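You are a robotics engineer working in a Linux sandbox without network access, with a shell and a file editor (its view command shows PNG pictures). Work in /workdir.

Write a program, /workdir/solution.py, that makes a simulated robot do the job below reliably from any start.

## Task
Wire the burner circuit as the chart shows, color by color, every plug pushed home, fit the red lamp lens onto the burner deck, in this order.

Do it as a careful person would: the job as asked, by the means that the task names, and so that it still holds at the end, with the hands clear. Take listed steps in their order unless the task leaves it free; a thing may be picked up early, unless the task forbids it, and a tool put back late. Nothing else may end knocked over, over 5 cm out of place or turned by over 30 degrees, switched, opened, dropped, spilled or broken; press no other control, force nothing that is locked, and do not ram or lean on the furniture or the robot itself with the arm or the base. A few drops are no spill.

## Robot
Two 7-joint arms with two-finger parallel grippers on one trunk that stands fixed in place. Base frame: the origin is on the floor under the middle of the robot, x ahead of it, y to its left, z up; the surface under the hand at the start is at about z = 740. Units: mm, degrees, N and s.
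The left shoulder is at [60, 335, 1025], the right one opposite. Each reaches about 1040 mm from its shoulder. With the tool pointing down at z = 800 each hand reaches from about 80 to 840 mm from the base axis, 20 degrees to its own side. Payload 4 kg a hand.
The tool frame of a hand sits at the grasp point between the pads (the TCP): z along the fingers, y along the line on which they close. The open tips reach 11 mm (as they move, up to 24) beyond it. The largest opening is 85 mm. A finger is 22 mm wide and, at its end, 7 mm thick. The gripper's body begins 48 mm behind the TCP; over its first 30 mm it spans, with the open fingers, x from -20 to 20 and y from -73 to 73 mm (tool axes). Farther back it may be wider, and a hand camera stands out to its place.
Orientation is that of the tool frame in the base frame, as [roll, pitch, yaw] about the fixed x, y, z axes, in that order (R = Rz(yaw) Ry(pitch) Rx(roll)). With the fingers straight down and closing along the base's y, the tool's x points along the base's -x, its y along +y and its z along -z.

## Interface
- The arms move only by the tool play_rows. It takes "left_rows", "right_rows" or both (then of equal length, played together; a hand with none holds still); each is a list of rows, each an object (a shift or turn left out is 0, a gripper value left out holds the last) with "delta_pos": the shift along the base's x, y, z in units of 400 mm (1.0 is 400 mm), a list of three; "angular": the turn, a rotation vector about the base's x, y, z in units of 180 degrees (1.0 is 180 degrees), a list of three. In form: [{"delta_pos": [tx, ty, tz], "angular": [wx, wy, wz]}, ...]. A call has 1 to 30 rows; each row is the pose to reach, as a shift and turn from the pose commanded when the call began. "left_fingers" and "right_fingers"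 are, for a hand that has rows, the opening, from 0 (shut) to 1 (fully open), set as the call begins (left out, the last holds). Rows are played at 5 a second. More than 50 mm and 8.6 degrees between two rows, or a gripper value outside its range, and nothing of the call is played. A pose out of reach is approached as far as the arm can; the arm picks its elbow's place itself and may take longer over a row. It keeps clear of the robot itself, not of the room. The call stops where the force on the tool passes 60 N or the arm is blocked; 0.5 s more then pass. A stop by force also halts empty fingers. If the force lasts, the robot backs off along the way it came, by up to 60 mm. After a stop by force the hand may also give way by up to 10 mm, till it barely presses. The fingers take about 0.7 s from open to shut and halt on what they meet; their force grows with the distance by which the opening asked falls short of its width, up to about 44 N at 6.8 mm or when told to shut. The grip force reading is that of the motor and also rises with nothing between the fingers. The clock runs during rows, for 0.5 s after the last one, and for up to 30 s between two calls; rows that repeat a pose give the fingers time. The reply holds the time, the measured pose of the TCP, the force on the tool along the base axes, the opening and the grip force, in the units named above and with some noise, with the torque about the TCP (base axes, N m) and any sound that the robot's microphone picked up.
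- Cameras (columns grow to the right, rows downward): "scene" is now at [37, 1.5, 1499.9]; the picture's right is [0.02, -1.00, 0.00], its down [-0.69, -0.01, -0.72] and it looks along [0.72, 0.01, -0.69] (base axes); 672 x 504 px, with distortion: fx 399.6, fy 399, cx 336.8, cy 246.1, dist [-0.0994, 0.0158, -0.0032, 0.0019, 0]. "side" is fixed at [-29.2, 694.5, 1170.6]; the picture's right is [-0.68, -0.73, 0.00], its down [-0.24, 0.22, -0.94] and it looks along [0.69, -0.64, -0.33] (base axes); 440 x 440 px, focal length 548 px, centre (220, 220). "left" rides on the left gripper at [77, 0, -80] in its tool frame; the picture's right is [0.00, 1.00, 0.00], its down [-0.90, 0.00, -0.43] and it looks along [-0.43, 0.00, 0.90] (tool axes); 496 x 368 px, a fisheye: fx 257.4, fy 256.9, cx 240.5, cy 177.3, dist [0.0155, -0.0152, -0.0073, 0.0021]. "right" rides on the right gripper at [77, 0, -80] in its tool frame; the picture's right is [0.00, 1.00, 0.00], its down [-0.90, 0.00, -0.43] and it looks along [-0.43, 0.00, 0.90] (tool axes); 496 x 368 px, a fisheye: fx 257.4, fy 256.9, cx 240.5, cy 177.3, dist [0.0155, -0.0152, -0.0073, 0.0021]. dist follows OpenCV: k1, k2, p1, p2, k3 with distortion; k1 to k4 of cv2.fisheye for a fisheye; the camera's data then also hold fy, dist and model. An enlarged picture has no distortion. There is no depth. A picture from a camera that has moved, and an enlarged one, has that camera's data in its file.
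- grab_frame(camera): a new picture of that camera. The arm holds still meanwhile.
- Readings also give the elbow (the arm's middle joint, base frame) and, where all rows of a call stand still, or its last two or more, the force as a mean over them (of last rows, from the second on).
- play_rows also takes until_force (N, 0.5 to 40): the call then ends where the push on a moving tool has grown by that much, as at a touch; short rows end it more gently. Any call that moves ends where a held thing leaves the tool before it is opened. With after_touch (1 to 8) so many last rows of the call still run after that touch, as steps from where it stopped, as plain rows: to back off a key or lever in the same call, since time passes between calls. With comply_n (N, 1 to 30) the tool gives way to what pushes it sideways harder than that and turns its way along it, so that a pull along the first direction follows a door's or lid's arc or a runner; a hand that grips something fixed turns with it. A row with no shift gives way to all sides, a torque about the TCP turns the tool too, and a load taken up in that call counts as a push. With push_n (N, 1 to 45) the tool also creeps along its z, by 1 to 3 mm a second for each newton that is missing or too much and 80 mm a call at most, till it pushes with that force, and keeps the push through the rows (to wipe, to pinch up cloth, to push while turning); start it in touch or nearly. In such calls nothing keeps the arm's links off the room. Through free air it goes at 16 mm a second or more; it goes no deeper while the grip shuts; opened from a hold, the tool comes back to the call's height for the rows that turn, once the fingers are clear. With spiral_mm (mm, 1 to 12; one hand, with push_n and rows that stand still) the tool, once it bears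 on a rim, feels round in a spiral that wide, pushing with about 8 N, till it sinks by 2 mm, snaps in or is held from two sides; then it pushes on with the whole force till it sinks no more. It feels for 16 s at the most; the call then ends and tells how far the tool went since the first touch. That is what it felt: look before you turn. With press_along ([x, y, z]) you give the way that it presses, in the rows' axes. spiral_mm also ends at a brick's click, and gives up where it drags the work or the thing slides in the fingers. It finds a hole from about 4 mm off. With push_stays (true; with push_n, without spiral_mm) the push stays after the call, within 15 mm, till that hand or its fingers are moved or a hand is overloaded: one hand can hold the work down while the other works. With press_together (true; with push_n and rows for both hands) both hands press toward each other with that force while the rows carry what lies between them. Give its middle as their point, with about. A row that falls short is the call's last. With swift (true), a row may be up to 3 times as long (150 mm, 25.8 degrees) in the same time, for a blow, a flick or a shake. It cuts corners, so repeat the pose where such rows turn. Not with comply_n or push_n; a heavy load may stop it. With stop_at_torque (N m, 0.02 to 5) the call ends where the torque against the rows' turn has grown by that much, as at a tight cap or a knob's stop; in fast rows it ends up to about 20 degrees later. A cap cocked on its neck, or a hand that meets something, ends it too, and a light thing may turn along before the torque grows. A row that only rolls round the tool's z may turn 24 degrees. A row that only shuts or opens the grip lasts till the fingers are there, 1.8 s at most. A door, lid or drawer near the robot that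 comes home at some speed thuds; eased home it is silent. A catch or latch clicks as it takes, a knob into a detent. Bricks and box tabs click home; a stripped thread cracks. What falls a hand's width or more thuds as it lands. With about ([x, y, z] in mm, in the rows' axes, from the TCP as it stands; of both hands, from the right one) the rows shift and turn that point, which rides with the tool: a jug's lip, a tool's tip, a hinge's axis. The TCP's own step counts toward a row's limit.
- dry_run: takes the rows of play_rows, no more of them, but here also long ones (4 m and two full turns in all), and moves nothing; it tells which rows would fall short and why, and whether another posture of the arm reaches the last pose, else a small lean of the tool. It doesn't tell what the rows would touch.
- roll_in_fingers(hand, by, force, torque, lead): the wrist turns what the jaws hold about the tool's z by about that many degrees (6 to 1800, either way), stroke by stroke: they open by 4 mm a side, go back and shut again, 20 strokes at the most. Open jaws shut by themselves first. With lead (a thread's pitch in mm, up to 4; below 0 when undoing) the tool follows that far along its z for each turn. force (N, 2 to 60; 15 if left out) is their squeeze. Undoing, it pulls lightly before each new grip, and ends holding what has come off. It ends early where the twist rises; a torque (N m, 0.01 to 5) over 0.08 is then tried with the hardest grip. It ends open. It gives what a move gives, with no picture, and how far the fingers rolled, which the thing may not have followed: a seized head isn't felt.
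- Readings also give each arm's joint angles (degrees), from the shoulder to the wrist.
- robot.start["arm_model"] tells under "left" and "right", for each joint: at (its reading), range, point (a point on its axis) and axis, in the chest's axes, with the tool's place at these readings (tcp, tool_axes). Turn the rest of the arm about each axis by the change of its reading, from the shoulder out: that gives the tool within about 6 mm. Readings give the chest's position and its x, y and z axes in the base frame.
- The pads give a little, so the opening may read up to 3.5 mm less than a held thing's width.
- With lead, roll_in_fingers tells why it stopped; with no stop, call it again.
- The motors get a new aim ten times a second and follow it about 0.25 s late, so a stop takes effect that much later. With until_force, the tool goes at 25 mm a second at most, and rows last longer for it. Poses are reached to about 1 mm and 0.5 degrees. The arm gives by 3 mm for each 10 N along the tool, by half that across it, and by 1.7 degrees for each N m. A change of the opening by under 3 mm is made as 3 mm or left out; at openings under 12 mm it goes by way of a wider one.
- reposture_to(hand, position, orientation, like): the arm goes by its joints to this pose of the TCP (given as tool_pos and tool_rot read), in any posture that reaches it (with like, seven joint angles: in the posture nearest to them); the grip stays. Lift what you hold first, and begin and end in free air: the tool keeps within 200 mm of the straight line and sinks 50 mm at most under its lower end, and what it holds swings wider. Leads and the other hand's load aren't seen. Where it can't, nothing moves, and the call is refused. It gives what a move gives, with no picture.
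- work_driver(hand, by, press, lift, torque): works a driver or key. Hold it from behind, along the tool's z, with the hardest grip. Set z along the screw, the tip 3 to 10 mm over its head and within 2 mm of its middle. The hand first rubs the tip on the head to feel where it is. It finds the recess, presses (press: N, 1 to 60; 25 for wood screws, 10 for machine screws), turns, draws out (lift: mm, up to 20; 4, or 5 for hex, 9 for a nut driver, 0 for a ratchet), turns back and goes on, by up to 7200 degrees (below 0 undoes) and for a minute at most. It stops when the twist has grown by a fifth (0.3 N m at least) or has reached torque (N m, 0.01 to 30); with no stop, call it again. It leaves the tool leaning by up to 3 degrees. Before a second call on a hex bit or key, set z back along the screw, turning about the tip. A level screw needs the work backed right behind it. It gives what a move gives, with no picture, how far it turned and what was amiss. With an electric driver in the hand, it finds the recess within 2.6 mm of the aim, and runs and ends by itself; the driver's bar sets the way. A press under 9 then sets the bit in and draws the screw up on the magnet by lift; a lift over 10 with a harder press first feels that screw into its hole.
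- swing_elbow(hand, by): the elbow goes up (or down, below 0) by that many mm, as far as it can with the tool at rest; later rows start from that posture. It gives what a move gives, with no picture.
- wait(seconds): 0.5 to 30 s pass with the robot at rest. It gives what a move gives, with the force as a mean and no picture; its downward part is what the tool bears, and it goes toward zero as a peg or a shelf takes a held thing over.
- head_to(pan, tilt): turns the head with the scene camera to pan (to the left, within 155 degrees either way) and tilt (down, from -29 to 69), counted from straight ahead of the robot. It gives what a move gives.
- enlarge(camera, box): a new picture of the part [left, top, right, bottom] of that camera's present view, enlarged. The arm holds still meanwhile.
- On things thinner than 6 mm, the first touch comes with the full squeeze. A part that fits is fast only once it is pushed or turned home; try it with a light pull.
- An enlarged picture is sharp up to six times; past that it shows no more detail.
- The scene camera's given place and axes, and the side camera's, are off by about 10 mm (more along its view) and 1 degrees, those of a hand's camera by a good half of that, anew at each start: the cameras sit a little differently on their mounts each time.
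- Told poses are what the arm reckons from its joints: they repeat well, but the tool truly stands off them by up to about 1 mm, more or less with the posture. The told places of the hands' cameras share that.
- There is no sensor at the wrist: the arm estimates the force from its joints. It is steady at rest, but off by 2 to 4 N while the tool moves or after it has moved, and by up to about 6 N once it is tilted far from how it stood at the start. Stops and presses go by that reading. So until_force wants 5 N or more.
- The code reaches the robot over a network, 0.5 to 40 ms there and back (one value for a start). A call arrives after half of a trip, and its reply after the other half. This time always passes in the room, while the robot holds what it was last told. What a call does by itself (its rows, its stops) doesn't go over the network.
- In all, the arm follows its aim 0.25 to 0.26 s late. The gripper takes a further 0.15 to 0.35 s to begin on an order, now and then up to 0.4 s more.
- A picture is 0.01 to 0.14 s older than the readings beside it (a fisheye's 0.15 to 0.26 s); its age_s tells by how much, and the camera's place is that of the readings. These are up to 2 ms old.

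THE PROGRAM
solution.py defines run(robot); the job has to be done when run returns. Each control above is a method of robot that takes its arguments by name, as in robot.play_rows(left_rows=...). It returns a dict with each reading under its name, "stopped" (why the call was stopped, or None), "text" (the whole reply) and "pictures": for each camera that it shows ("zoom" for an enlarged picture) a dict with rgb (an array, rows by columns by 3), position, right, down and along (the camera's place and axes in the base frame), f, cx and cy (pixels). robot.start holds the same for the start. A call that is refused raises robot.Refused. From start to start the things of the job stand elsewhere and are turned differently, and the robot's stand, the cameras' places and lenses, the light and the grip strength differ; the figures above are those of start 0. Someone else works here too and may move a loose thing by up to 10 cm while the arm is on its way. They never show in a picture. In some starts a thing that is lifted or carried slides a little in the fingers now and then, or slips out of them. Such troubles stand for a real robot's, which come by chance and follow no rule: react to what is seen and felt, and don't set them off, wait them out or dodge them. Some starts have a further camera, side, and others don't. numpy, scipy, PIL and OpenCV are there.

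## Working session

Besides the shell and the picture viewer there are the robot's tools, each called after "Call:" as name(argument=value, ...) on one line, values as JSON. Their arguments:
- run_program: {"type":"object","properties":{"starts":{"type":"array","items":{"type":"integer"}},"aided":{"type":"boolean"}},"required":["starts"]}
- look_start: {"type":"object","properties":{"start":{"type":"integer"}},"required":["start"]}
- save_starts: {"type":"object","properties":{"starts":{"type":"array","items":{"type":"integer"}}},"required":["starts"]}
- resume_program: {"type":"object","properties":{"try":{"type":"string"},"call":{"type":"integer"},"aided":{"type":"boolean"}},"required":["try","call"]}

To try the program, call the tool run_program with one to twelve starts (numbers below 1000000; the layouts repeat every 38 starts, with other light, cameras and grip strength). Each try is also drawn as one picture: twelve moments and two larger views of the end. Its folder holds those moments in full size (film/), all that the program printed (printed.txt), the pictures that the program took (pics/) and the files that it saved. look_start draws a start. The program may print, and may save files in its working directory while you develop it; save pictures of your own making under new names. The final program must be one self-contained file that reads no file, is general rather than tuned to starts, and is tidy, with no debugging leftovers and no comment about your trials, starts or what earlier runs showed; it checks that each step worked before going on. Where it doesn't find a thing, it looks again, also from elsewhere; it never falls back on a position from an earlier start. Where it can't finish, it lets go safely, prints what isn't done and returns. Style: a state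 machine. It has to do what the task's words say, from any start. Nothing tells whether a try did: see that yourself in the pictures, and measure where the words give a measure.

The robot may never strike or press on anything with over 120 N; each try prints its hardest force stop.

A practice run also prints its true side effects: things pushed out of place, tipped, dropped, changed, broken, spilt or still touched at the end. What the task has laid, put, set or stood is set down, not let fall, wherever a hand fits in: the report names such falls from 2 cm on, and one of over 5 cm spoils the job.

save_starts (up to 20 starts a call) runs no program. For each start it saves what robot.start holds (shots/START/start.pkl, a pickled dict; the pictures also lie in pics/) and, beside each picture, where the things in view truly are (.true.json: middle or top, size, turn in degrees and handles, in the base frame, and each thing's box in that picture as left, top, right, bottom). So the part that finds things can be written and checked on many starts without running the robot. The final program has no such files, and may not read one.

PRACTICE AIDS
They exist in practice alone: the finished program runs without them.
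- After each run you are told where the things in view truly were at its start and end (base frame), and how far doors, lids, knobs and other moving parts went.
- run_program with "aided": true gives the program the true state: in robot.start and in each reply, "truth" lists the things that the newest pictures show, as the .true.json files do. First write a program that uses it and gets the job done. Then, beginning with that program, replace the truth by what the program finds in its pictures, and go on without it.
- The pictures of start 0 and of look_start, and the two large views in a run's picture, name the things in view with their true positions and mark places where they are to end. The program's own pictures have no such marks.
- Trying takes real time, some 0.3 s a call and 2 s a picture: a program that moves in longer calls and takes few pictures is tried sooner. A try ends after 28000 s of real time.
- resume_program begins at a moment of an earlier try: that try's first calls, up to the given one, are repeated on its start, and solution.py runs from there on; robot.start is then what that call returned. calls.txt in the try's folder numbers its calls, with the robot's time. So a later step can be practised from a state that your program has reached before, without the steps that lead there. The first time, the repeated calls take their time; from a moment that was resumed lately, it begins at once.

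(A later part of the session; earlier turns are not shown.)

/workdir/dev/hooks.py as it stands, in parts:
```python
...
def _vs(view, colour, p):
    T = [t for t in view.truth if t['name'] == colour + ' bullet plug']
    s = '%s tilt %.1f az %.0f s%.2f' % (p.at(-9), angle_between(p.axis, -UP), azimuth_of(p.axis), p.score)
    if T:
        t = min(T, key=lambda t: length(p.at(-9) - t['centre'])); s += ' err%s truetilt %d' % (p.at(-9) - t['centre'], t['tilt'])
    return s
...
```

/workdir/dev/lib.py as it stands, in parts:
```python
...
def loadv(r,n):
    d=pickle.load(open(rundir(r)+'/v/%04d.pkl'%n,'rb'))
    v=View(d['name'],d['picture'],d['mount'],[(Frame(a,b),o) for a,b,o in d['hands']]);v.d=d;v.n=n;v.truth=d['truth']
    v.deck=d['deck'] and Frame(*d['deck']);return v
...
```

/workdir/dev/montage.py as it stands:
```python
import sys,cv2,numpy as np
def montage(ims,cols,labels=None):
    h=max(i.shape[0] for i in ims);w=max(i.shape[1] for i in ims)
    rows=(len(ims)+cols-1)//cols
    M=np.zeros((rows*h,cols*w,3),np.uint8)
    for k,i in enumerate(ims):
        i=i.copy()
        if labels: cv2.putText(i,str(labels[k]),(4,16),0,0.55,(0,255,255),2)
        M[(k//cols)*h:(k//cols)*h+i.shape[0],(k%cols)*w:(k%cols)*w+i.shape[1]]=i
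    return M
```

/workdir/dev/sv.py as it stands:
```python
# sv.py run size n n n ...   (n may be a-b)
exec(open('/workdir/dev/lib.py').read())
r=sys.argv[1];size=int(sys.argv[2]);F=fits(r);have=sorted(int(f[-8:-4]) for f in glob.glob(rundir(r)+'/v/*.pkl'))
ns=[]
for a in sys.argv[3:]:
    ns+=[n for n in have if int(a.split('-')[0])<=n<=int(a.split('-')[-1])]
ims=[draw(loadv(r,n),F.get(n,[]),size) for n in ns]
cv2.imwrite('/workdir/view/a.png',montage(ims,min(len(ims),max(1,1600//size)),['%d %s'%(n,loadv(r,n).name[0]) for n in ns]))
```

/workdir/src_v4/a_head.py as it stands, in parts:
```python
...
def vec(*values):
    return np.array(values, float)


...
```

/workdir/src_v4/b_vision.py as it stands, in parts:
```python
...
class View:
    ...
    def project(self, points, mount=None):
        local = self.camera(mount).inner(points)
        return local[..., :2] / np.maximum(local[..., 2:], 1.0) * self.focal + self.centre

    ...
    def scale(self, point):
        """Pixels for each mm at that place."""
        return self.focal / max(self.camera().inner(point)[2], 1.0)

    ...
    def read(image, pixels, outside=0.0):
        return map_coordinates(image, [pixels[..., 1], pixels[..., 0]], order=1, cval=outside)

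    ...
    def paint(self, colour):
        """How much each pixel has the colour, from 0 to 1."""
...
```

Call:
run_program(starts=[35,27,30,25], aided=true)

```text
start 35: the program ran to its end; ended at 2898 s after 1588 calls; force stops 2, the hardest at 85 N; side effects: zone lens tipped; picture: runs/033_start35/film.png
truly, at the start (base frame, mm): black wire middle [679.0, 374.0, 743.0]; black bullet plug middle [640.0, 291.0, 745.0], turned 163.0 degrees; black bullet plug middle [683.0, 283.0, 745.0], turned -6.0 degrees; red wire middle [570.0, 440.0, 743.0]; red bullet plug middle [566.0, 348.0, 746.0], turned 97.0 degrees; red bullet plug middle [609.0, 358.0, 745.0], turned 11.0 degrees; orange wire middle [549.0, 416.0, 744.0]; orange bullet plug middle [481.0, 356.0, 745.0], turned 145.0 degrees; orange bullet plug middle [517.0, 331.0, 745.0], turned 145.0 degrees; yellow wire middle [756.0, -327.0, 743.0]; yellow bullet plug middle [716.0, -244.0, 745.0], turned 15.0 degrees; yellow bullet plug middle [760.0, -235.0, 745.0], turned 15.0 degrees; blue wire middle [585.0, -283.0, 743.0]; blue bullet plug middle [592.0, -191.0, 745.0], turned 146.0 degrees; blue bullet plug middle [634.0, -205.0, 745.0], turned -7.0 degrees; burner deck middle [598.0, 45.0, 764.0], turned -90.0 degrees
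truly, at the end (base frame, mm): black wire middle [591.0, 216.0, 836.0]; black bullet plug middle [598.0, 132.0, 791.0], turned -170.0 degrees; black bullet plug middle [624.0, 196.0, 787.0], turned 165.0 degrees; red wire middle [608.0, 148.0, 819.0]; red bullet plug middle [578.0, 195.0, 787.0], turned -167.0 degrees; red bullet plug middle [564.0, 131.0, 791.0], turned 118.0 degrees; orange wire middle [643.0, 116.0, 799.0]; orange bullet plug middle [598.0, 104.0, 791.0], turned -119.0 degrees; orange bullet plug middle [657.0, 77.0, 787.0], turned 166.0 degrees; yellow wire middle [640.0, 50.0, 801.0]; yellow bullet plug middle [619.0, 17.0, 787.0], turned 45.0 degrees; yellow bullet plug middle [598.0, 75.0, 791.0], turned 104.0 degrees; blue wire middle [608.0, 36.0, 812.0]; blue bullet plug middle [585.0, 17.0, 787.0], turned -3.0 degrees; blue bullet plug middle [564.0, 75.0, 791.0], turned 45.0 degrees; burner deck middle [598.0, 45.0, 764.0], turned -90.0 degrees
the black plug slipped out
the red plug slipped out
the orange plug slipped out
the yellow plug slipped out
the yellow plug has moved in the fingers
the blue plug slipped out
the lens slipped out
the left arm fell short of its goal
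the lens is not to be seen
the lens is not to be seen
the lens is not to be seen
the lens is not to be seen
the lens is not to be seen
the lens is not to be seen
the lens is not to be seen
the lens is not to be seen
the lens is not to be seen
the lens is not to be seen
the lens is not to be seen
the lens is not to be seen
the lens is not to be seen
not done: the red lens on the lamp

start 27: the program ran to its end; ended at 1711 s after 1001 calls; force stops 0; side effects: zone orange lead a on the floor; zone orange lead b on the floor; picture: runs/033_start27/film.png
truly, at the start (base frame, mm): black wire middle [693.0, 322.0, 743.0]; black bullet plug middle [676.0, 232.0, 745.0], turned 178.0 degrees; black bullet plug middle [720.0, 235.0, 745.0], turned 9.0 degrees; red wire middle [619.0, 380.0, 743.0]; red bullet plug middle [599.0, 291.0, 745.0], turned 177.0 degrees; red bullet plug middle [643.0, 292.0, 745.0], turned 12.0 degrees; orange wire middle [429.0, 248.0, 743.0]; orange bullet plug middle [428.0, 157.0, 745.0], turned 20.0 degrees; orange bullet plug middle [471.0, 167.0, 745.0], turned 16.0 degrees; yellow wire middle [680.0, -342.0, 743.0]; yellow bullet plug middle [699.0, -252.0, 745.0], turned -22.0 degrees; yellow bullet plug middle [739.0, -271.0, 745.0], turned -22.0 degrees; blue wire middle [455.0, -271.0, 743.0]; blue bullet plug middle [472.0, -181.0, 745.0], turned 140.0 degrees; blue bullet plug middle [512.0, -199.0, 745.0], turned -13.0 degrees; burner deck middle [648.0, -5.0, 764.0], turned -90.0 degrees
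truly, at the end (base frame, mm): black wire middle [701.0, 98.0, 826.0]; black bullet plug middle [674.0, 145.0, 787.0], turned -139.0 degrees; black bullet plug middle [648.0, 81.0, 791.0], turned 119.0 degrees; red wire middle [634.0, 82.0, 818.0]; red bullet plug middle [628.0, 145.0, 787.0], turned -163.0 degrees; red bullet plug middle [614.0, 81.0, 791.0], turned 160.0 degrees; orange wire middle [332.0, -165.0, 7.0]; orange bullet plug middle [215.0, -129.0, 8.0], turned 15.0 degrees; orange bullet plug middle [438.0, -119.0, 6.0], turned -122.0 degrees; yellow wire middle [680.0, -342.0, 743.0]; yellow bullet plug middle [699.0, -252.0, 745.0], turned -22.0 degrees; yellow bullet plug middle [739.0, -271.0, 745.0], turned -22.0 degrees; blue wire middle [458.0, -272.0, 743.0]; blue bullet plug middle [481.0, -185.0, 746.0], turned 153.0 degrees; blue bullet plug middle [512.0, -199.0, 745.0], turned -24.0 degrees; burner deck middle [648.0, -5.0, 764.0], turned -90.0 degrees
the black plug slipped out
the red plug slipped out
the orange plug slipped out
the orange plug is not where it was seen
the orange plug is not where it was seen
the orange plug is not where it was seen
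the orange plug is not where it was seen
the orange plug is not where it was seen
the orange plug is not where it was seen
the orange plug is not where it was seen
the orange plug is not where it was seen
the orange plug is not where it was seen
the orange plug is not where it was seen
the orange plug is not where it was seen
the orange plug is not to be seen
the orange plug is not where it was seen
the orange plug is not where it was seen
not done: the orange wire from switch P to lamp P
not done: the yellow wire from switch H1 to element H1
not done: the blue wire from switch H2 to element H2
not done: the red lens on the lamp

start 30: the program ran to its end; ended at 2987 s after 1549 calls; force stops 0; side effects: none; picture: runs/033_start30/film.png
truly, at the start (base frame, mm): black wire middle [809.0, 356.0, 743.0]; black bullet plug middle [740.0, 295.0, 745.0], turned 140.0 degrees; black bullet plug middle [777.0, 270.0, 745.0], turned -29.0 degrees; red wire middle [617.0, 402.0, 743.0]; red bullet plug middle [575.0, 322.0, 745.0], turned 162.0 degrees; red bullet plug middle [617.0, 311.0, 745.0], turned -4.0 degrees; orange wire middle [438.0, 280.0, 743.0]; orange bullet plug middle [450.0, 190.0, 745.0], turned 28.0 degrees; orange bullet plug middle [491.0, 206.0, 745.0], turned 25.0 degrees; yellow wire middle [765.0, -262.0, 743.0]; yellow bullet plug middle [733.0, -176.0, 745.0], turned 10.0 degrees; yellow bullet plug middle [777.0, -171.0, 745.0], turned 10.0 degrees; blue wire middle [466.0, -287.0, 743.0]; blue bullet plug middle [487.0, -198.0, 745.0], turned 136.0 degrees; blue bullet plug middle [526.0, -218.0, 745.0], turned -17.0 degrees; burner deck middle [648.0, 45.0, 764.0], turned -90.0 degrees
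truly, at the end (base frame, mm): black wire middle [647.0, 193.0, 862.0]; black bullet plug middle [648.0, 131.0, 791.0], turned 164.0 degrees; black bullet plug middle [674.0, 195.0, 787.0], turned -148.0 degrees; red wire middle [653.0, 143.0, 836.0]; red bullet plug middle [628.0, 195.0, 787.0], turned -167.0 degrees; red bullet plug middle [614.0, 131.0, 791.0], turned 113.0 degrees; orange wire middle [694.0, 116.0, 799.0]; orange bullet plug middle [648.0, 103.0, 791.0], turned -118.0 degrees; orange bullet plug middle [707.0, 77.0, 787.0], turned 158.0 degrees; yellow wire middle [691.0, 50.0, 801.0]; yellow bullet plug middle [669.0, 17.0, 787.0], turned 43.0 degrees; yellow bullet plug middle [648.0, 75.0, 791.0], turned 108.0 degrees; blue wire middle [647.0, 20.0, 828.0]; blue bullet plug middle [635.0, 17.0, 787.0], turned 1.0 degrees; blue bullet plug middle [614.0, 75.0, 791.0], turned 45.0 degrees; burner deck middle [648.0, 45.0, 764.0], turned -90.0 degrees
the black plug slipped out
the red plug slipped out
the orange plug slipped out
the yellow plug slipped out
the blue plug slipped out
the lens slipped out
the lens is not to be seen
the lens is not to be seen
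the lens is not to be seen
the lens is not to be seen
the lens is not to be seen
the lens is not to be seen
the lens is not to be seen
the lens is not to be seen
the lens is not to be seen
the lens is not to be seen
the lens is not to be seen
the lens is not to be seen
the lens is not to be seen
the lens is not to be seen
not done: the red lens on the lamp

start 25: the program ran to its end; ended at 874 s after 609 calls; force stops 0; side effects: none; picture: runs/033_start25/film.png
truly, at the start (base frame, mm): black wire middle [697.0, 371.0, 743.0]; black bullet plug middle [701.0, 279.0, 745.0], turned -168.0 degrees; black bullet plug middle [743.0, 292.0, 745.0], turned 21.0 degrees; red wire middle [611.0, 304.0, 743.0]; red bullet plug middle [584.0, 217.0, 745.0], turned 173.0 degrees; red bullet plug middle [628.0, 214.0, 745.0], turned 6.0 degrees; orange wire middle [495.0, 326.0, 743.0]; orange bullet plug middle [486.0, 235.0, 745.0], turned 15.0 degrees; orange bullet plug middle [529.0, 241.0, 745.0], turned 11.0 degrees; yellow wire middle [703.0, -357.0, 743.0]; yellow bullet plug middle [691.0, -266.0, 745.0], turned -3.0 degrees; yellow bullet plug middle [735.0, -271.0, 745.0], turned -3.0 degrees; blue wire middle [538.0, -339.0, 743.0]; blue bullet plug middle [539.0, -248.0, 745.0], turned 150.0 degrees; blue bullet plug middle [581.0, -258.0, 745.0], turned -3.0 degrees; burner deck middle [648.0, -5.0, 764.0], turned -90.0 degrees
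truly, at the end (base frame, mm): black wire middle [653.0, 122.0, 876.0]; black bullet plug middle [648.0, 81.0, 791.0], turned -166.0 degrees; black bullet plug middle [674.0, 145.0, 788.0], turned 123.0 degrees; red wire middle [527.0, 49.0, 765.0]; red bullet plug middle [504.0, 12.0, 746.0], turned -133.0 degrees; red bullet plug middle [449.0, 38.0, 746.0], turned -11.0 degrees; orange wire middle [495.0, 326.0, 743.0]; orange bullet plug middle [486.0, 235.0, 745.0], turned 8.0 degrees; orange bullet plug middle [529.0, 241.0, 745.0], turned -172.0 degrees; yellow wire middle [703.0, -357.0, 743.0]; yellow bullet plug middle [691.0, -266.0, 745.0], turned -3.0 degrees; yellow bullet plug middle [735.0, -271.0, 745.0], turned -3.0 degrees; blue wire middle [538.0, -339.0, 743.0]; blue bullet plug middle [539.0, -248.0, 745.0], turned 150.0 degrees; blue bullet plug middle [581.0, -258.0, 745.0], turned -3.0 degrees; burner deck middle [648.0, -5.0, 764.0], turned -90.0 degrees
the black plug slipped out
the hanging black plug is not to be seen at rest
the hanging black plug is not to be seen at rest
the red plug slipped out
the hanging red plug is not to be seen at rest
the hanging red plug is not to be seen at rest
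the hanging red plug is not to be seen at rest
the hanging red plug is not to be seen at rest
the hanging red plug is not to be seen at rest
the hanging red plug is not to be seen at rest
the hanging red plug is not to be seen at rest
the hanging red plug is not to be seen at rest
the hanging red plug is not to be seen at rest
the hanging red plug is not to be seen at rest
the hanging red plug is not to be seen at rest
the hanging red plug is not to be seen at rest
the hanging red plug is not to be seen at rest
the hanging red plug is not to be seen at rest
not done: the red wire from supply L2 to switch L2
not done: the orange wire from switch P to lamp P
not done: the yellow wire from switch H1 to element H1
not done: the blue wire from switch H2 to element H2
not done: the red lens on the lamp
```

```bash
cd /workdir && grep -n "injected.*lens" -B6 -A75 runs/033_start35/log.txt | cut -c1-170 | grep -v " swin " | head -90
```

```text
766-  #743 1019s play R[453.1  33.4 806. ] F[ 1. -2.  1.] w29.5 sw74 {'until_force': 10}  
767-   > fit_part 0.1s [744] [459.5  36.6 749.5] tilt 0.3 az 297 s0.90
768-  #745 1021s play R[453.2  34.1 770.8] F[2. 1. 1.] w29.5 sw74 {'until_force': 8}  
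769-  #746 1023s play R[453.3  34.1 770.9] F[2. 1. 1.] w16.0 sw74   
770-== fit_lens  after #746
771-  #747 1025s play R[453.4  34.3 964.2] F[-0. -0. -1.] w16.0 sw75   
772:!! TROUBLE injected ('lens', 'fit_lens', 1, 1, 'holder')
773-  #748 1028s play R[453.3  34.4 964.1] F[-0. -0. -1.] w30.0 sw75  {'heard': 'thud'} 
774-  #749 1030s play R[453.4  34.4 964.1] F[-0. -0. -1.] w0.0 sw75   
775-!! TROUBLE fit_lens the lens slipped out
776-== recover  after #749
777-  #750 1032s play R[453.3  34.4 964.1] F[-0. -0. -1.] w30.0 sw75   
778-  #751 1033s play R[ 480.5   44.9 1009.5] F[1. 1. 1.] w30.0 sw76   
779-== find_lens  after #751
780-  #752 1044s repo R[ 380.  -439.6 1019.8] F[ 2. -1.  0.] w30.0 sw81 q[ -87   53 -127  125   62   81  117]   
781-   > lens_spots 0.0s 755 [([603.0, 139.0, 741.0], 0.64), ([613.0, 206.0, 741.0], 0.55), ([689.0, 54.0, 741.0], 0.35)]
782-   > lens_spots 0.0s 758 []
783-   > lens_spots 0.0s 761 [([598.0, 139.0, 741.0], 0.6), ([608.0, 206.0, 741.0], 0.5), ([692.0, 55.0, 741.0], 0.38)]
784-== inspect_lens  after #761
785-  #762 1056s repo L[592.4 101.3 981.5] F[2. 0. 0.] w19.5 sw75 q[-22  61 -95  90  73  73 -31]   
786-  #763 1058s play L[592.3 101.1 981.6] F[ 2. -0.  0.] w29.5 sw75   
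787-   > lens_spots 0.0s 764 [([676.0, 51.0, 741.0], 0.8)]
789-  #767 1062s play L[628.2  48.  986.4] F[ 0. -1. -0.] w29.5 sw32   
790-   > lens_spots 0.0s 768 [([673.0, 53.0, 741.0], 0.96)]
791-   > fit_part 0.2s [765, 769] [673.5  51.2 765.3] tilt 0.1 az 137 s0.35
792-   > fit_part 0.2s [765, 769] [673.6  51.5 764.9] tilt 90.4 az 10 s0.23
793-   > fit_part 0.2s [765, 769] [672.1  51.3 763.1] tilt 90.0 az 25 s0.23
794-   > fit_part 0.2s [765, 769] [673.8  49.8 761.1] tilt 90.2 az 102 s0.31
795-   > fit_part 0.2s [765, 769] [673.8  49.8 761.1] tilt 90.2 az 102 s0.35
796-   > fit_part 0.2s [765, 769] [675.   51.9 763.7] tilt 89.1 az 187 s0.31
797-   > fit_part 0.2s [765, 769] [673.2  51.5 764.4] tilt 89.9 az 201 s0.23
798-   > fit_part 0.2s [765, 769] [673.4  50.8 763.6] tilt 90.0 az 283 s0.40
799-   > fit_part 0.2s [765, 769] [673.7  50.2 767.2] tilt 90.0 az 299 s0.25
800-== inspect_lens  after #769
801-  #770 1067s repo L[591.9 100.6 981. ] F[ 2. -2. -1.] w29.5 sw76 q[-22  61 -95  90  73  74 -32]   
802-  #771 1068s play L[591.9 100.3 981.2] F[ 2. -2. -1.] w29.5 sw75   
803-   > lens_spots 0.0s 772 [([676.0, 51.0, 741.0], 0.84)]
805-  #775 1072s play L[628.4  47.9 985.9] F[ 2. -0. -0.] w29.5 sw32   
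806-   > lens_spots 0.0s 776 [([673.0, 54.0, 741.0], 0.95)]
807-   > fit_part 0.3s [773, 777] [673.5  51.3 766. ] tilt 0.1 az 162 s0.35
808-   > fit_part 0.2s [773, 777] [673.7  51.7 765.9] tilt 90.4 az 9 s0.29
809-   > fit_part 0.2s [773, 777] [672.1  51.4 764.1] tilt 90.0 az 25 s0.21
810-   > fit_part 0.2s [773, 777] [673.7  50.  762.2] tilt 90.2 az 102 s0.33
811-   > fit_part 0.3s [773, 777] [673.8  48.3 768.6] tilt 89.9 az 102 s0.48
812-   > fit_part 0.2s [773, 777] [674.8  52.1 764.5] tilt 89.4 az 188 s0.25
813-   > fit_part 0.2s [773, 777] [673.1  51.1 767.9] tilt 90.0 az 202 s0.31
814-   > fit_part 0.2s [773, 777] [673.4  50.9 764.7] tilt 90.2 az 283 s0.38
815-   > fit_part 0.2s [773, 777] [673.5  50.2 769.9] tilt 90.0 az 292 s0.31
816-== inspect_lens  after #777
817-  #778 1078s repo L[592.7 288.1 882.5] F[  8. -14.  -9.] w30.0 sw69 q[-48  65 -83  98  62  56  -5]  {'stopped (left hand)': 'the force on the tool passed its limit at
818-  #779 1079s play L[580.4 299.8 890.7] F[ 2. -2. -2.] w29.5 sw69  {'stopped in row 3 (left hand)': 'the force on the tool passed its limit at 85 N (the readings are f
819-!! TROUBLE inspect_lens the left arm fell short of its goal
820-== recover  after #779
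821-== find_lens  after #779
822-  #780 1080s play L[580.8 297.1 959.7] F[ 2. -2. -0.] w29.5 sw70   
823-  #781 1087s repo L[ 379.9  440.1 1020.2] F[ 1. -1. -1.] w29.5 sw81 q[ -87   54 -127  125   62   82  118]   
824-   > lens_spots 0.0s 784 [([602.0, 138.0, 741.0], 0.64), ([612.0, 205.0, 741.0], 0.54)]
825-   > lens_spots 0.0s 787 []
826-   > lens_spots 0.0s 790 [([603.0, 141.0, 741.0], 0.61), ([611.0, 207.0, 741.0], 0.4), ([692.0, 54.0, 741.0], 0.37)]
827-== inspect_lens  after #790
828-  #791 1100s repo L[591.9 100.  981.7] F[ 1. -1.  1.] w29.5 sw75 q[-22  61 -95  90  73  74 -32]   
829-  #792 1101s play L[591.9 100.2 981.8] F[ 1. -1.  0.] w29.5 sw75   
830-   > lens_spots 0.0s 793 [([676.0, 51.0, 741.0], 0.83)]
832-  #796 1104s play L[628.6  47.7 986.4] F[ 1. -0.  0.] w29.5 sw32   
833-   > lens_spots 0.0s 797 [([673.0, 54.0, 741.0], 0.9)]
834-   > fit_part 0.2s [794, 798] [673.9  51.2 765.7] tilt 0.1 az 204 s0.35
835-   > fit_part 0.2s [794, 798] [673.9  51.7 766.3] tilt 90.0 az 11 s0.38
836-   > fit_part 0.2s [794, 798] [672.1  51.1 765.1] tilt 90.1 az 35 s0.23
837-   > fit_part 0.2s [794, 798] [674.2  49.9 763.2] tilt 90.0 az 102 s0.40
838-   > fit_part 0.2s [794, 798] [674.2  49.9 763.3] tilt 90.0 az 102 s0.44
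839-   > fit_part 0.2s [794, 798] [675.   52.  766.3] tilt 89.5 az 191 s0.23
840-   > fit_part 0.2s [794, 798] [672.5  50.8 768.4] tilt 90.0 az 210 s0.19
841-   > fit_part 0.2s [794, 798] [673.8  51.2 764.5] tilt 90.0 az 283 s0.40
842-   > fit_part 0.2s [794, 798] [673.7  50.6 766.9] tilt 90.2 az 284 s0.33
843-== inspect_lens  after #798
844-  #799 1111s repo L[541.2 392.  911.5] F[ 3. -2. -0.] w29.5 sw77 q[-65  66 -94 106  66  63  -1]   
845-  #800 1112s play L[541.4 391.9 911.4] F[ 3. -2. -0.] w29.5 sw76   
846-   > lens_spots 0.0s 801 []
847-== inspect_lens  after #801
```

View /workdir/runs/033_start35/film.png

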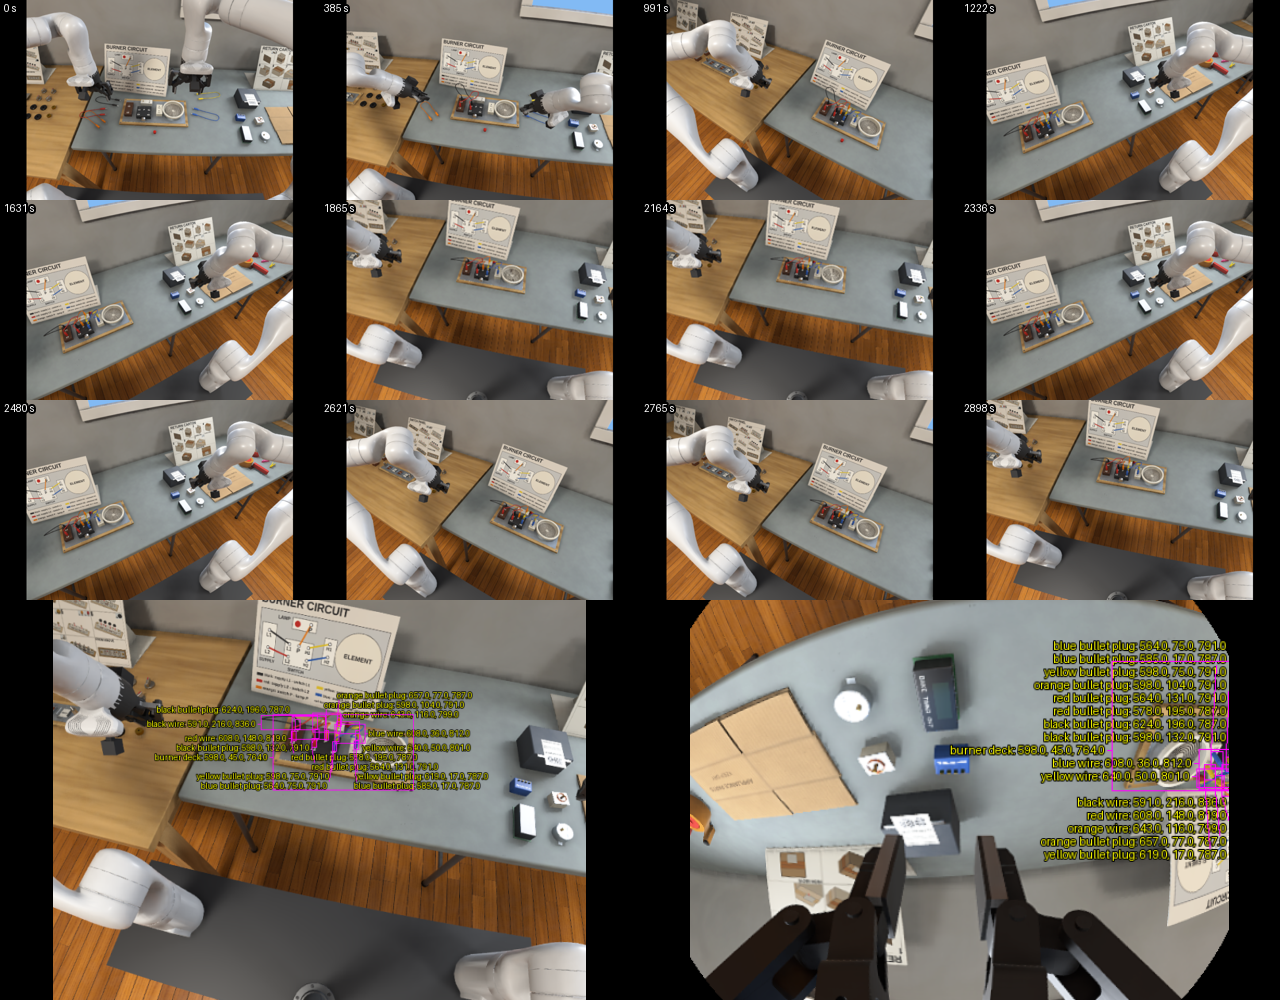

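```bash
cd /workdir && sed -n 817,818p runs/033_start35/log.txt | cut -c100-420; grep -n "injected.*lens" -B4 -A40 runs/033_start30/log.txt | cut -c1-150 | grep -v " swin " | grep -E "lens_spots|fit_part|inject|play R" | head -30; python dev/sv.py 033_start35 400 755 764 765 769; cp view/a.png view/b.png
```

```text
 {'stopped (left hand)': 'the force on the tool passed its limit at 71 N (the readings are from '} STOP stopped (left hand): the force on the tool passed its limit 
'the force on the tool passed its limit at 85 N (the readings are from '} STOP stopped in row 3 (left hand): the force on the tool passed i
755-  #734 1018s play R[ 502.6 -304.5  770.3] F[-1. -2. -0.] w29.7 sw78 {'until_force': 8}  
756-  #735 1020s play R[ 503.5 -304.4  770.2] F[-2. -2. -0.] w16.1 sw78   
758-  #736 1022s play R[ 503.  -304.4  963. ] F[-0. -2. -3.] w16.1 sw81   
759:!! TROUBLE injected ('lens', 'fit_lens', 1, 1, 'holder')
760-  #737 1025s play R[ 503.1 -304.3  962.5] F[-0. -2. -2.] w29.9 sw81  {'heard': 'thud'} 
761-  #738 1027s play R[ 503.1 -304.3  962.5] F[-0. -2. -2.] w0.0 sw81   
764-  #739 1029s play R[ 503.1 -304.3  962.5] F[-0. -2. -2.] w29.9 sw81   
765-  #740 1030s play R[ 522.2 -281.5 1008.4] F[-0. -2.  1.] w29.9 sw80   
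768-   > lens_spots 0.0s 744 [([670.0, 206.0, 739.0], 0.65), ([655.0, 138.0, 739.0], 0.63)]
769-   > lens_spots 0.0s 747 [([588.0, -299.0, 739.0], 0.97)]
770-   > lens_spots 0.0s 750 [([656.0, 140.0, 739.0], 0.53), ([668.0, 207.0, 739.0], 0.52)]
773-  #752 1050s play R[ 532.5 -345.4  911.5] F[ 1. -0. -1.] w29.9 sw76   
774-   > lens_spots 0.0s 753 [([587.0, -297.0, 739.0], 0.91)]
776-  #756 1055s play R[ 617.9 -269.7  911.9] F[-1. -1.  1.] w29.9 sw10   
777-   > lens_spots 0.0s 757 [([587.0, -297.0, 739.0], 0.92)]
778-   > fit_part 0.3s [754, 758] [ 587.  -298.2  750.2] tilt 0.0 az 8 s0.25
779-   > fit_part 0.2s [754, 758] [ 586.2 -296.6  747.7] tilt 91.1 az 343 s0.67
780-   > fit_part 0.2s [754, 758] [ 586.5 -299.   750.7] tilt 90.1 az 47 s0.17
781-   > fit_part 0.2s [754, 758] [ 587.8 -297.1  745.3] tilt 90.1 az 88 s0.23
782-   > fit_part 0.2s [754, 758] [ 587.6 -297.2  747.3] tilt 89.0 az 163 s0.96
783-   > fit_part 0.2s [754, 758] [ 587.6 -297.2  747.3] tilt 89.0 az 163 s0.96
784-   > fit_part 0.3s [754, 758] [ 588.1 -298.   748.5] tilt 90.0 az 223 s0.23
785-   > fit_part 0.2s [754, 758] [ 587.5 -294.8  743.6] tilt 89.5 az 253 s0.19
786-   > fit_part 0.3s [754, 758] [ 586.2 -296.6  747.7] tilt 91.1 az 343 s0.67
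788-  #759 1060s play R[ 591.2 -298.8  840.9] F[-1.  1.  1.] w26.9 sw1   
790-  #761 1066s play R[ 591.2 -298.7  800.1] F[-0. -1. -0.] w26.9 sw75 {'until_force': 10}  
791-   > fit_part 0.1s [762] [ 588.7 -296.5  747.3] tilt 89.0 az 163 s1.00
792-  #763 1068s play R[ 592.3 -297.9  765.1] F[-0. -2.  2.] w26.9 sw75 {'until_force': 8}  
793-  #764 1070s play R[ 592.3 -297.8  765.1] F[-0. -2.  2.] w16.1 sw75   
794-  #765 1072s play R[ 592.1 -296.5  900.6] F[-1.  0. -2.] w16.1 sw75   
```

View /workdir/view/b.png

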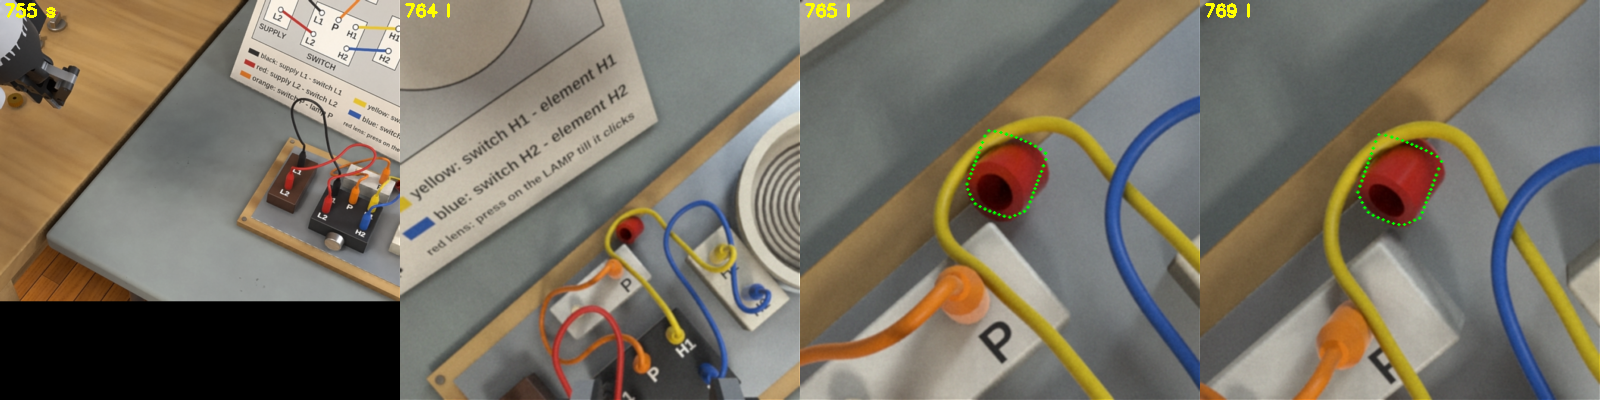

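```bash
cd /workdir && sed -n '794,850p' runs/033_start30/log.txt | cut -c1-170 | grep -v " swin "; ls runs/033_start30/v | awk -F. '$1>765 && $1<830{printf "%s ",$1}'
```

```text
  #765 1072s play R[ 592.1 -296.5  900.6] F[-1.  0. -2.] w16.1 sw75   
  #769 1080s repo R[478.   44.7 899.9] F[-0. -3. -1.] w16.1 sw97 q[-29  97 -92 122 127  32 -35]   
  #770 1080s play R[478.1  44.8 899.9] F[-0. -3. -1.] w16.1 sw97   
  #771 1082s play R[477.7  45.3 819.1] F[-2.  0. -0.] w16.1 sw100   
  #772 1087s play R[477.2  45.7 759.9] F[ 0. -1.  2.] w16.1 sw102 {'until_force': 6} {'stopped in row 23 (right hand)': 'the force on the tool changed by as much as was a
  #773 1089s play R[477.2  45.7 760. ] F[ 0. -1.  2.] w40.5 sw102   
  #774 1090s play R[477.7  49.1 778.7] F[ 0. -1. -1.] w40.5 sw102   
  #775 1091s play R[477.7  48.8 900.3] F[-1. -1.  0.] w40.5 sw98   
== find_lens  after #775
  #776 1092s play R[477.8  48.9 960.1] F[-0. -2. -0.] w40.5 sw95   
  #777 1101s repo R[ 380.  -439.3 1019.9] F[ 1. -1. -1.] w40.5 sw81 q[ -88   54 -127  125   62   81  117]   
   > lens_spots 0.0s 780 [([663.0, 204.0, 739.0], 0.61), ([653.0, 137.0, 739.0], 0.61)]
   > lens_spots 0.0s 783 []
   > lens_spots 0.0s 786 [([483.0, 57.0, 739.0], 0.81), ([673.0, 209.0, 739.0], 0.6), ([659.0, 141.0, 739.0], 0.6)]
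== inspect_lens  after #786
  #787 1116s repo L[427.3 101.8 909.6] F[ 2. -0.  1.] w19.6 sw76 q[ -23   62 -100  124   83   72  -66]   
  #788 1117s play L[427.3 101.8 909.6] F[ 2. -0.  1.] w29.7 sw76   
   > lens_spots 0.0s 789 [([482.0, 55.0, 739.0], 0.94)]
  #792 1122s play L[513.7  28.6 910.5] F[ 1. -1.  0.] w29.7 sw38   
   > lens_spots 0.0s 793 []
== inspect_lens  after #793
  #794 1126s repo L[592.7 391.2 909.9] F[2. 1. 2.] w29.7 sw76 q[-59  67 -91  96  66  65   3]   
  #795 1127s play L[592.7 391.1 909.7] F[2. 1. 2.] w29.7 sw76   
   > lens_spots 0.0s 796 []
== inspect_lens  after #796
  #797 1128s play L[592.9 390.8 960.1] F[0. 0. 1.] w29.7 sw77   
  #798 1135s repo L[ 380.4  439.1 1020.5] F[1. 1. 1.] w29.7 sw81 q[ -87   54 -127  125   62   81  117]   
  #799 1142s repo R[ 591.4 -301.   910.5] F[-0. -1. -1.] w40.5 sw76 q[-49  66 -92 100  71  64 -12]   
  #800 1144s play R[ 591.4 -301.   910.5] F[-0. -2. -1.] w30.4 sw76   
   > lens_spots 0.0s 801 []
== inspect_lens  after #801
  #802 1145s play R[ 591.  -300.9  960.2] F[ 1. -0. -0.] w30.4 sw77   
  #803 1152s repo R[ 380.1 -439.6 1020.1] F[ 1. -1. -2.] w30.4 sw80 q[ -88   53 -127  125   62   81  117]   
  #804 1159s repo L[412.8 360.8 909.5] F[2. 1. 0.] w29.7 sw77 q[ -77   62 -104  128   66   59  -15]   
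  #805 1160s play L[412.7 360.8 909.5] F[2. 0. 1.] w29.7 sw77   
   > lens_spots 0.0s 806 []
== inspect_lens  after #806
  #807 1162s play L[412.1 361.4 959.9] F[ 2. -1.  2.] w29.7 sw79   
  #808 1170s repo L[ 380.1  440.6 1019.3] F[2. 0. 1.] w29.7 sw81 q[ -88   54 -127  125   62   81  117]   
  #809 1178s repo R[ 411.2 -270.7  911.1] F[-1. -0.  0.] w30.4 sw77 q[ -60   61 -106  132   73   62  -39]   
  #810 1179s play R[ 411.4 -270.7  911.2] F[-1. -1.  0.] w30.4 sw77   
   > lens_spots 0.0s 811 []
== inspect_lens  after #811
  #812 1180s play R[ 411.5 -271.   960.1] F[ 1. -1. -1.] w30.4 sw78   
  #813 1188s repo R[ 380.1 -439.8 1019.9] F[ 0.  0. -1.] w30.4 sw81 q[ -87   54 -127  125   62   81  117]   
  #814 1199s repo L[412.9  91.9 909.4] F[ 2. -0.  1.] w29.7 sw77 q[ -21   62 -101  125   83   74  -70]   
  #815 1200s play L[412.8  92.  909.4] F[ 2. -0.  1.] w29.7 sw77   
   > lens_spots 0.0s 816 [([483.0, 56.0, 739.0], 0.94)]
  #819 1205s play L[513.7  29.5 909.9] F[0. 1. 1.] w29.7 sw37   
   > lens_spots 0.0s 820 []
== inspect_lens  after #820
  #821 1208s repo L[643.  391.7 909.5] F[0. 1. 1.] w29.7 sw76 q[-53  68 -89  86  65  66   8]   
  #822 1210s play L[642.7 391.5 909.3] F[1. 1. 1.] w29.7 sw76   
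   > lens_spots 0.0s 823 []
== inspect_lens  after #823
0768 0780 0783 0786 0789 0790 0793 0796 0801 0806 0811 0816 0817 0820 0823 0828 
```

```bash
cd /workdir && python dev/sv.py 033_start30 320 754 758 762 789 790 793 816 817 820; python - <<'E'
exec(open('/workdir/dev/lib.py').read())
v=loadv('033_start30',793);print(v.project(vec(482,55,747)),v.rgb.shape,v.scale(vec(482,55,747)))
u=v.project(vec(482,55,747)).astype(int);print(v.paint('red')[u[1]-14:u[1]+15:2,u[0]-14:u[0]+15:2].round(1))
E
```

```text
[247.32 282.57] (496, 496, 3) 1.47393383508869
[[0.  0.  0.  0.  0.  0.  0.  0.  0.  0.  0.  0.  0.  0.  0. ]
 [0.  0.  0.  0.  0.6 1.  1.  1.  1.  1.  0.4 0.  0.  0.  0. ]
 [0.  0.  0.  1.  1.  1.  1.  1.  1.  1.  1.  0.5 0.  0.  0. ]
 [0.  0.  0.6 1.  1.  1.  1.  1.  1.  1.  1.  1.  0.  0.  0. ]
 [0.  0.  0.9 1.  1.  1.  1.  1.  1.  1.  1.  1.  0.5 0.  0. ]
 [0.  0.  1.  1.  1.  1.  1.  1.  1.  1.  1.  1.  0.7 0.  0. ]
 [0.  0.  1.  1.  1.  1.  1.  1.  0.4 1.  1.  1.  0.8 0.  0. ]
 [0.  0.  1.  1.  1.  1.  1.  0.8 0.  1.  1.  1.  1.  0.  0. ]
 [0.  0.5 1.  1.  1.  1.  1.  0.8 0.1 1.  1.  1.  1.  0.  0. ]
 [0.  1.  1.  1.  1.  1.  0.7 0.1 0.  1.  1.  1.  1.  0.  0. ]
 [0.  1.  1.  1.  0.9 0.3 0.  0.  0.  0.  1.  1.  1.  0.3 0. ]
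 [0.  1.  1.  1.  0.3 0.1 0.  0.  0.  0.  0.  1.  1.  0.3 0. ]
 [0.  1.  1.  0.9 0.2 0.  0.  0.  0.  0.  0.  1.  1.  0.  0. ]
 [0.  0.4 1.  1.  0.2 0.  0.  0.  0.  0.  0.  1.  0.9 0.  0. ]
 [0.  0.  0.7 1.  0.5 0.  0.  0.  0.  0.  0.3 0.8 0.  0.  0. ]]
```

View /workdir/view/a.png

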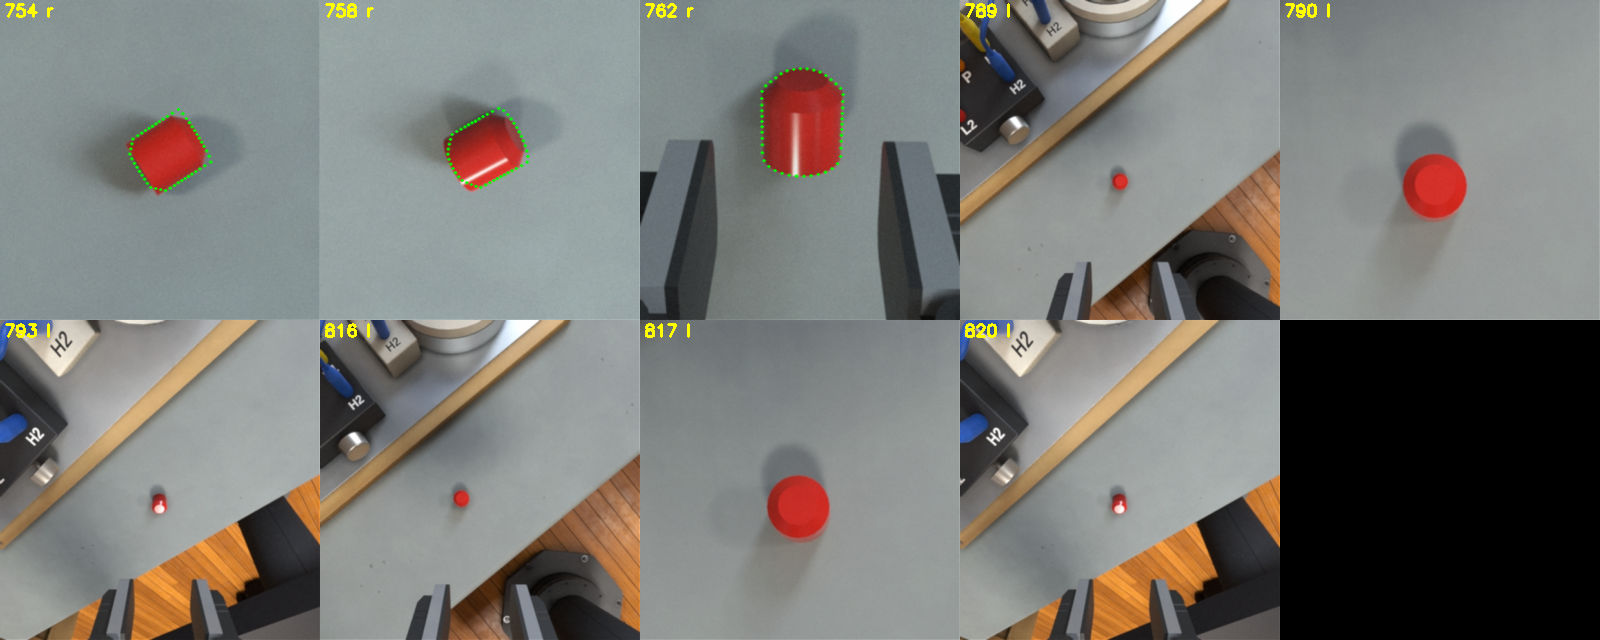

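```bash
cd /workdir && grep -n "injected.*orange" -B3 -A48 runs/033_start27/log.txt | cut -c1-200 | grep -v " swin " | sed -e 's/truetilt/tt/g' | head -60
```

```text
380-  #372 541s play L[419.6 -36.4 962.8] F[ 3. -1. -3.] w45.2 sw59   
381-== catch_plug orange after #372
382-  #373 543s play L[418.  -93.7 986.6] F[ 2. -1. -2.] w85.2 sw57   
383:!! TROUBLE injected ('orange', 'catch_plug', 2, 1, 'holder')
384-  #374 545s play R[ 432.2 -183.3 1101.8] F[ 2.  0. -2.] w24.0 sw63  {'heard': 'thud, thud, thud, thud'} 
385-  #375 547s play R[ 432.2 -183.3 1101.8] F[ 1.  1. -2.] w0.0 sw63   
386-!! TROUBLE catch_plug the orange plug slipped out
387-== recover orange after #375
388-  #376 549s play R[ 432.2 -183.3 1101.8] F[ 1.  0. -2.] w30.0 sw63   
389-  #377 551s play R[ 385.3 -222.  1150.1] F[1. 1. 1.] w30.0 sw66   
390-== find_wire orange after #377
391-  #378 556s repo L[ 380.3  440.  1019.9] F[ 2. -1. -1.] w85.2 sw81 q[ -88   54 -127  125   62   81  118]   
392-  #379 558s repo R[ 379.9 -440.9 1020. ] F[ 0.  0. -0.] w30.0 sw80 q[ -88   53 -127  125   62   81  118]   
393-   > lying_plugs 0.1s [382] [555.1 -27.  745.9] tilt 90.0 az 271 s0.51 err[117.1  92.  739.9] tt 92 | [872.4 182.2 745.9] tilt 90.0 az 244 s0.48 err[434.4 301.2 739.9] tt 92 | [879.3 1
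394-   > lying_plugs 0.0s [385] 
395-   > lying_plugs 0.0s [388] [552.7 113.8 745.9] tilt 90.0 az 97 s0.33 err[114.7 232.8 739.9] tt 92 | [551.2  73.1 745.9] tilt 90.0 az 101 s0.32 err[113.2 192.1 739.9] tt 92 | [552.4  9
396-== inspect_wire orange after #388
397-  #389 568s repo R[554.4 -29.6 975.4] F[ 1. -0. -0.] w30.0 sw40 q[ 10  48 -50  60  35  85  38]   
398-  #390 570s play R[554.5 -29.6 975.6] F[ 1. -0. -0.] w22.0 sw40   
399-   > lying_plugs 0.0s [391] 
400-== inspect_wire orange after #391
401-  #392 575s repo R[ 379.5 -440.2 1020.3] F[-1.  0.  1.] w22.0 sw81 q[ -88   54 -127  125   62   81  118]   
402-  #393 580s repo L[694.6 190.9 904.3] F[ 0.  0. -2.] w85.2 sw50 q[ -4  62 -55  47  47  86  57]   
403-  #394 582s play L[694.6 191.2 904.3] F[ 0.  0. -2.] w22.4 sw50   
404-   > lying_plugs 0.0s [395] [873.1 200.3 745.9] tilt 90.0 az 76 s0.55 err[435.1 319.3 739.9] tt 92 | [869.2 183.2 745.9] tilt 90.0 az 257 s0.54 err[431.2 302.2 739.9] tt 92
405-== inspect_wire orange after #395
406-  #396 583s repo L[697.3 200.6 904.7] F[ 0. -1. -4.] w22.4 sw46 q[ -4  62 -50  45  43  86  60]   
407-  #397 584s play L[697.1 200.6 904.5] F[ 0. -1. -4.] w22.4 sw46   
408-   > lying_plugs 0.0s [398] [869.1 182.7 745.9] tilt 90.0 az 257 s0.55 err[431.1 301.7 739.9] tt 92 | [872.9 199.5 745.9] tilt 90.0 az 77 s0.55 err[434.9 318.5 739.9] tt 92
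409-== inspect_wire orange after #398
410-  #399 586s repo L[550.9  51.9 904.4] F[ 2. -1. -2.] w22.4 sw57 q[  1  59 -68  71  53  83  26]   
411-  #400 588s play L[551.   52.  904.4] F[ 2. -1. -2.] w22.4 sw57   
412-   > lying_plugs 0.0s [401] [398.3  50.  745.9] tilt 90.0 az 267 s0.60 err[-39.7 169.  739.9] tt 92 | [675.7 190.2 745.9] tilt 90.0 az 156 s0.47 err[237.7 309.2 739.9] tt 92 | [632.4 1
413-== inspect_wire orange after #401
414-  #402 590s repo L[647.7 301.1 904.1] F[ 1. -2. -3.] w22.4 sw57 q[-23  60 -67  65  53  85  56]   
415-  #403 592s play L[647.7 300.6 904.3] F[ 1. -2. -3.] w22.4 sw57   
416-   > lying_plugs 0.0s [404] [555.2 156.8 745.9] tilt 90.0 az 272 s0.45 err[117.2 275.8 739.9] tt 92 | [528.9 428.4 745.9] tilt 90.0 az 264 s0.27 err[ 90.9 547.4 739.9] tt 92
417-== inspect_wire orange after #404
418-  #405 593s play L[647.2 300.2 959.9] F[ 1. -3. -4.] w22.4 sw57   
419-  #406 596s repo L[ 380.5  439.9 1020.2] F[ 2. -2. -1.] w22.4 sw81 q[ -88   53 -127  125   62   81  117]   
420-  #407 600s repo R[ 646.7 -309.3  905.3] F[0. 1. 1.] w22.0 sw58 q[-24  60 -68  65  54  85  57]   
421-  #408 602s play R[ 646.5 -309.8  905.6] F[0. 0. 1.] w22.0 sw58   
422-   > lying_plugs 0.0s [409] [ 738.4 -163.9  745.9] tilt 90.0 az 99 s0.77 err[300.4 -44.9 739.9] tt 92 | [ 740.8 -154.1  745.9] tilt 90.0 az 77 s0.47 err[302.8 -35.1 739.9] tt 92 | [ 73
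423-== grasp_wire orange after #409
424-  #410 605s play R[ 739.  -168.1  836.8] F[ 0.  1. -1.] w22.0 sw59   
425-  #411 608s play R[ 738.8 -166.7  795.5] F[ 0.  0. -1.] w22.0 sw61 {'until_force': 10}  
426-   > lying_plugs 0.1s [412] [ 740.2 -169.8  745.9] tilt 90.0 az 290 s0.43 err[302.2 -50.8 739.9] tt 92 | [ 740.5 -159.6  745.9] tilt 90.0 az 290 s0.42 err[302.5 -40.6 739.9] tt 92
427-!! TROUBLE grasp_wire the orange plug is not where it was seen
428-== recover orange after #412
429-== find_wire orange after #412
431-  #414 612s play R[ 738.7 -166.9  959.7] F[ 1.  0. -1.] w22.0 sw39   
```

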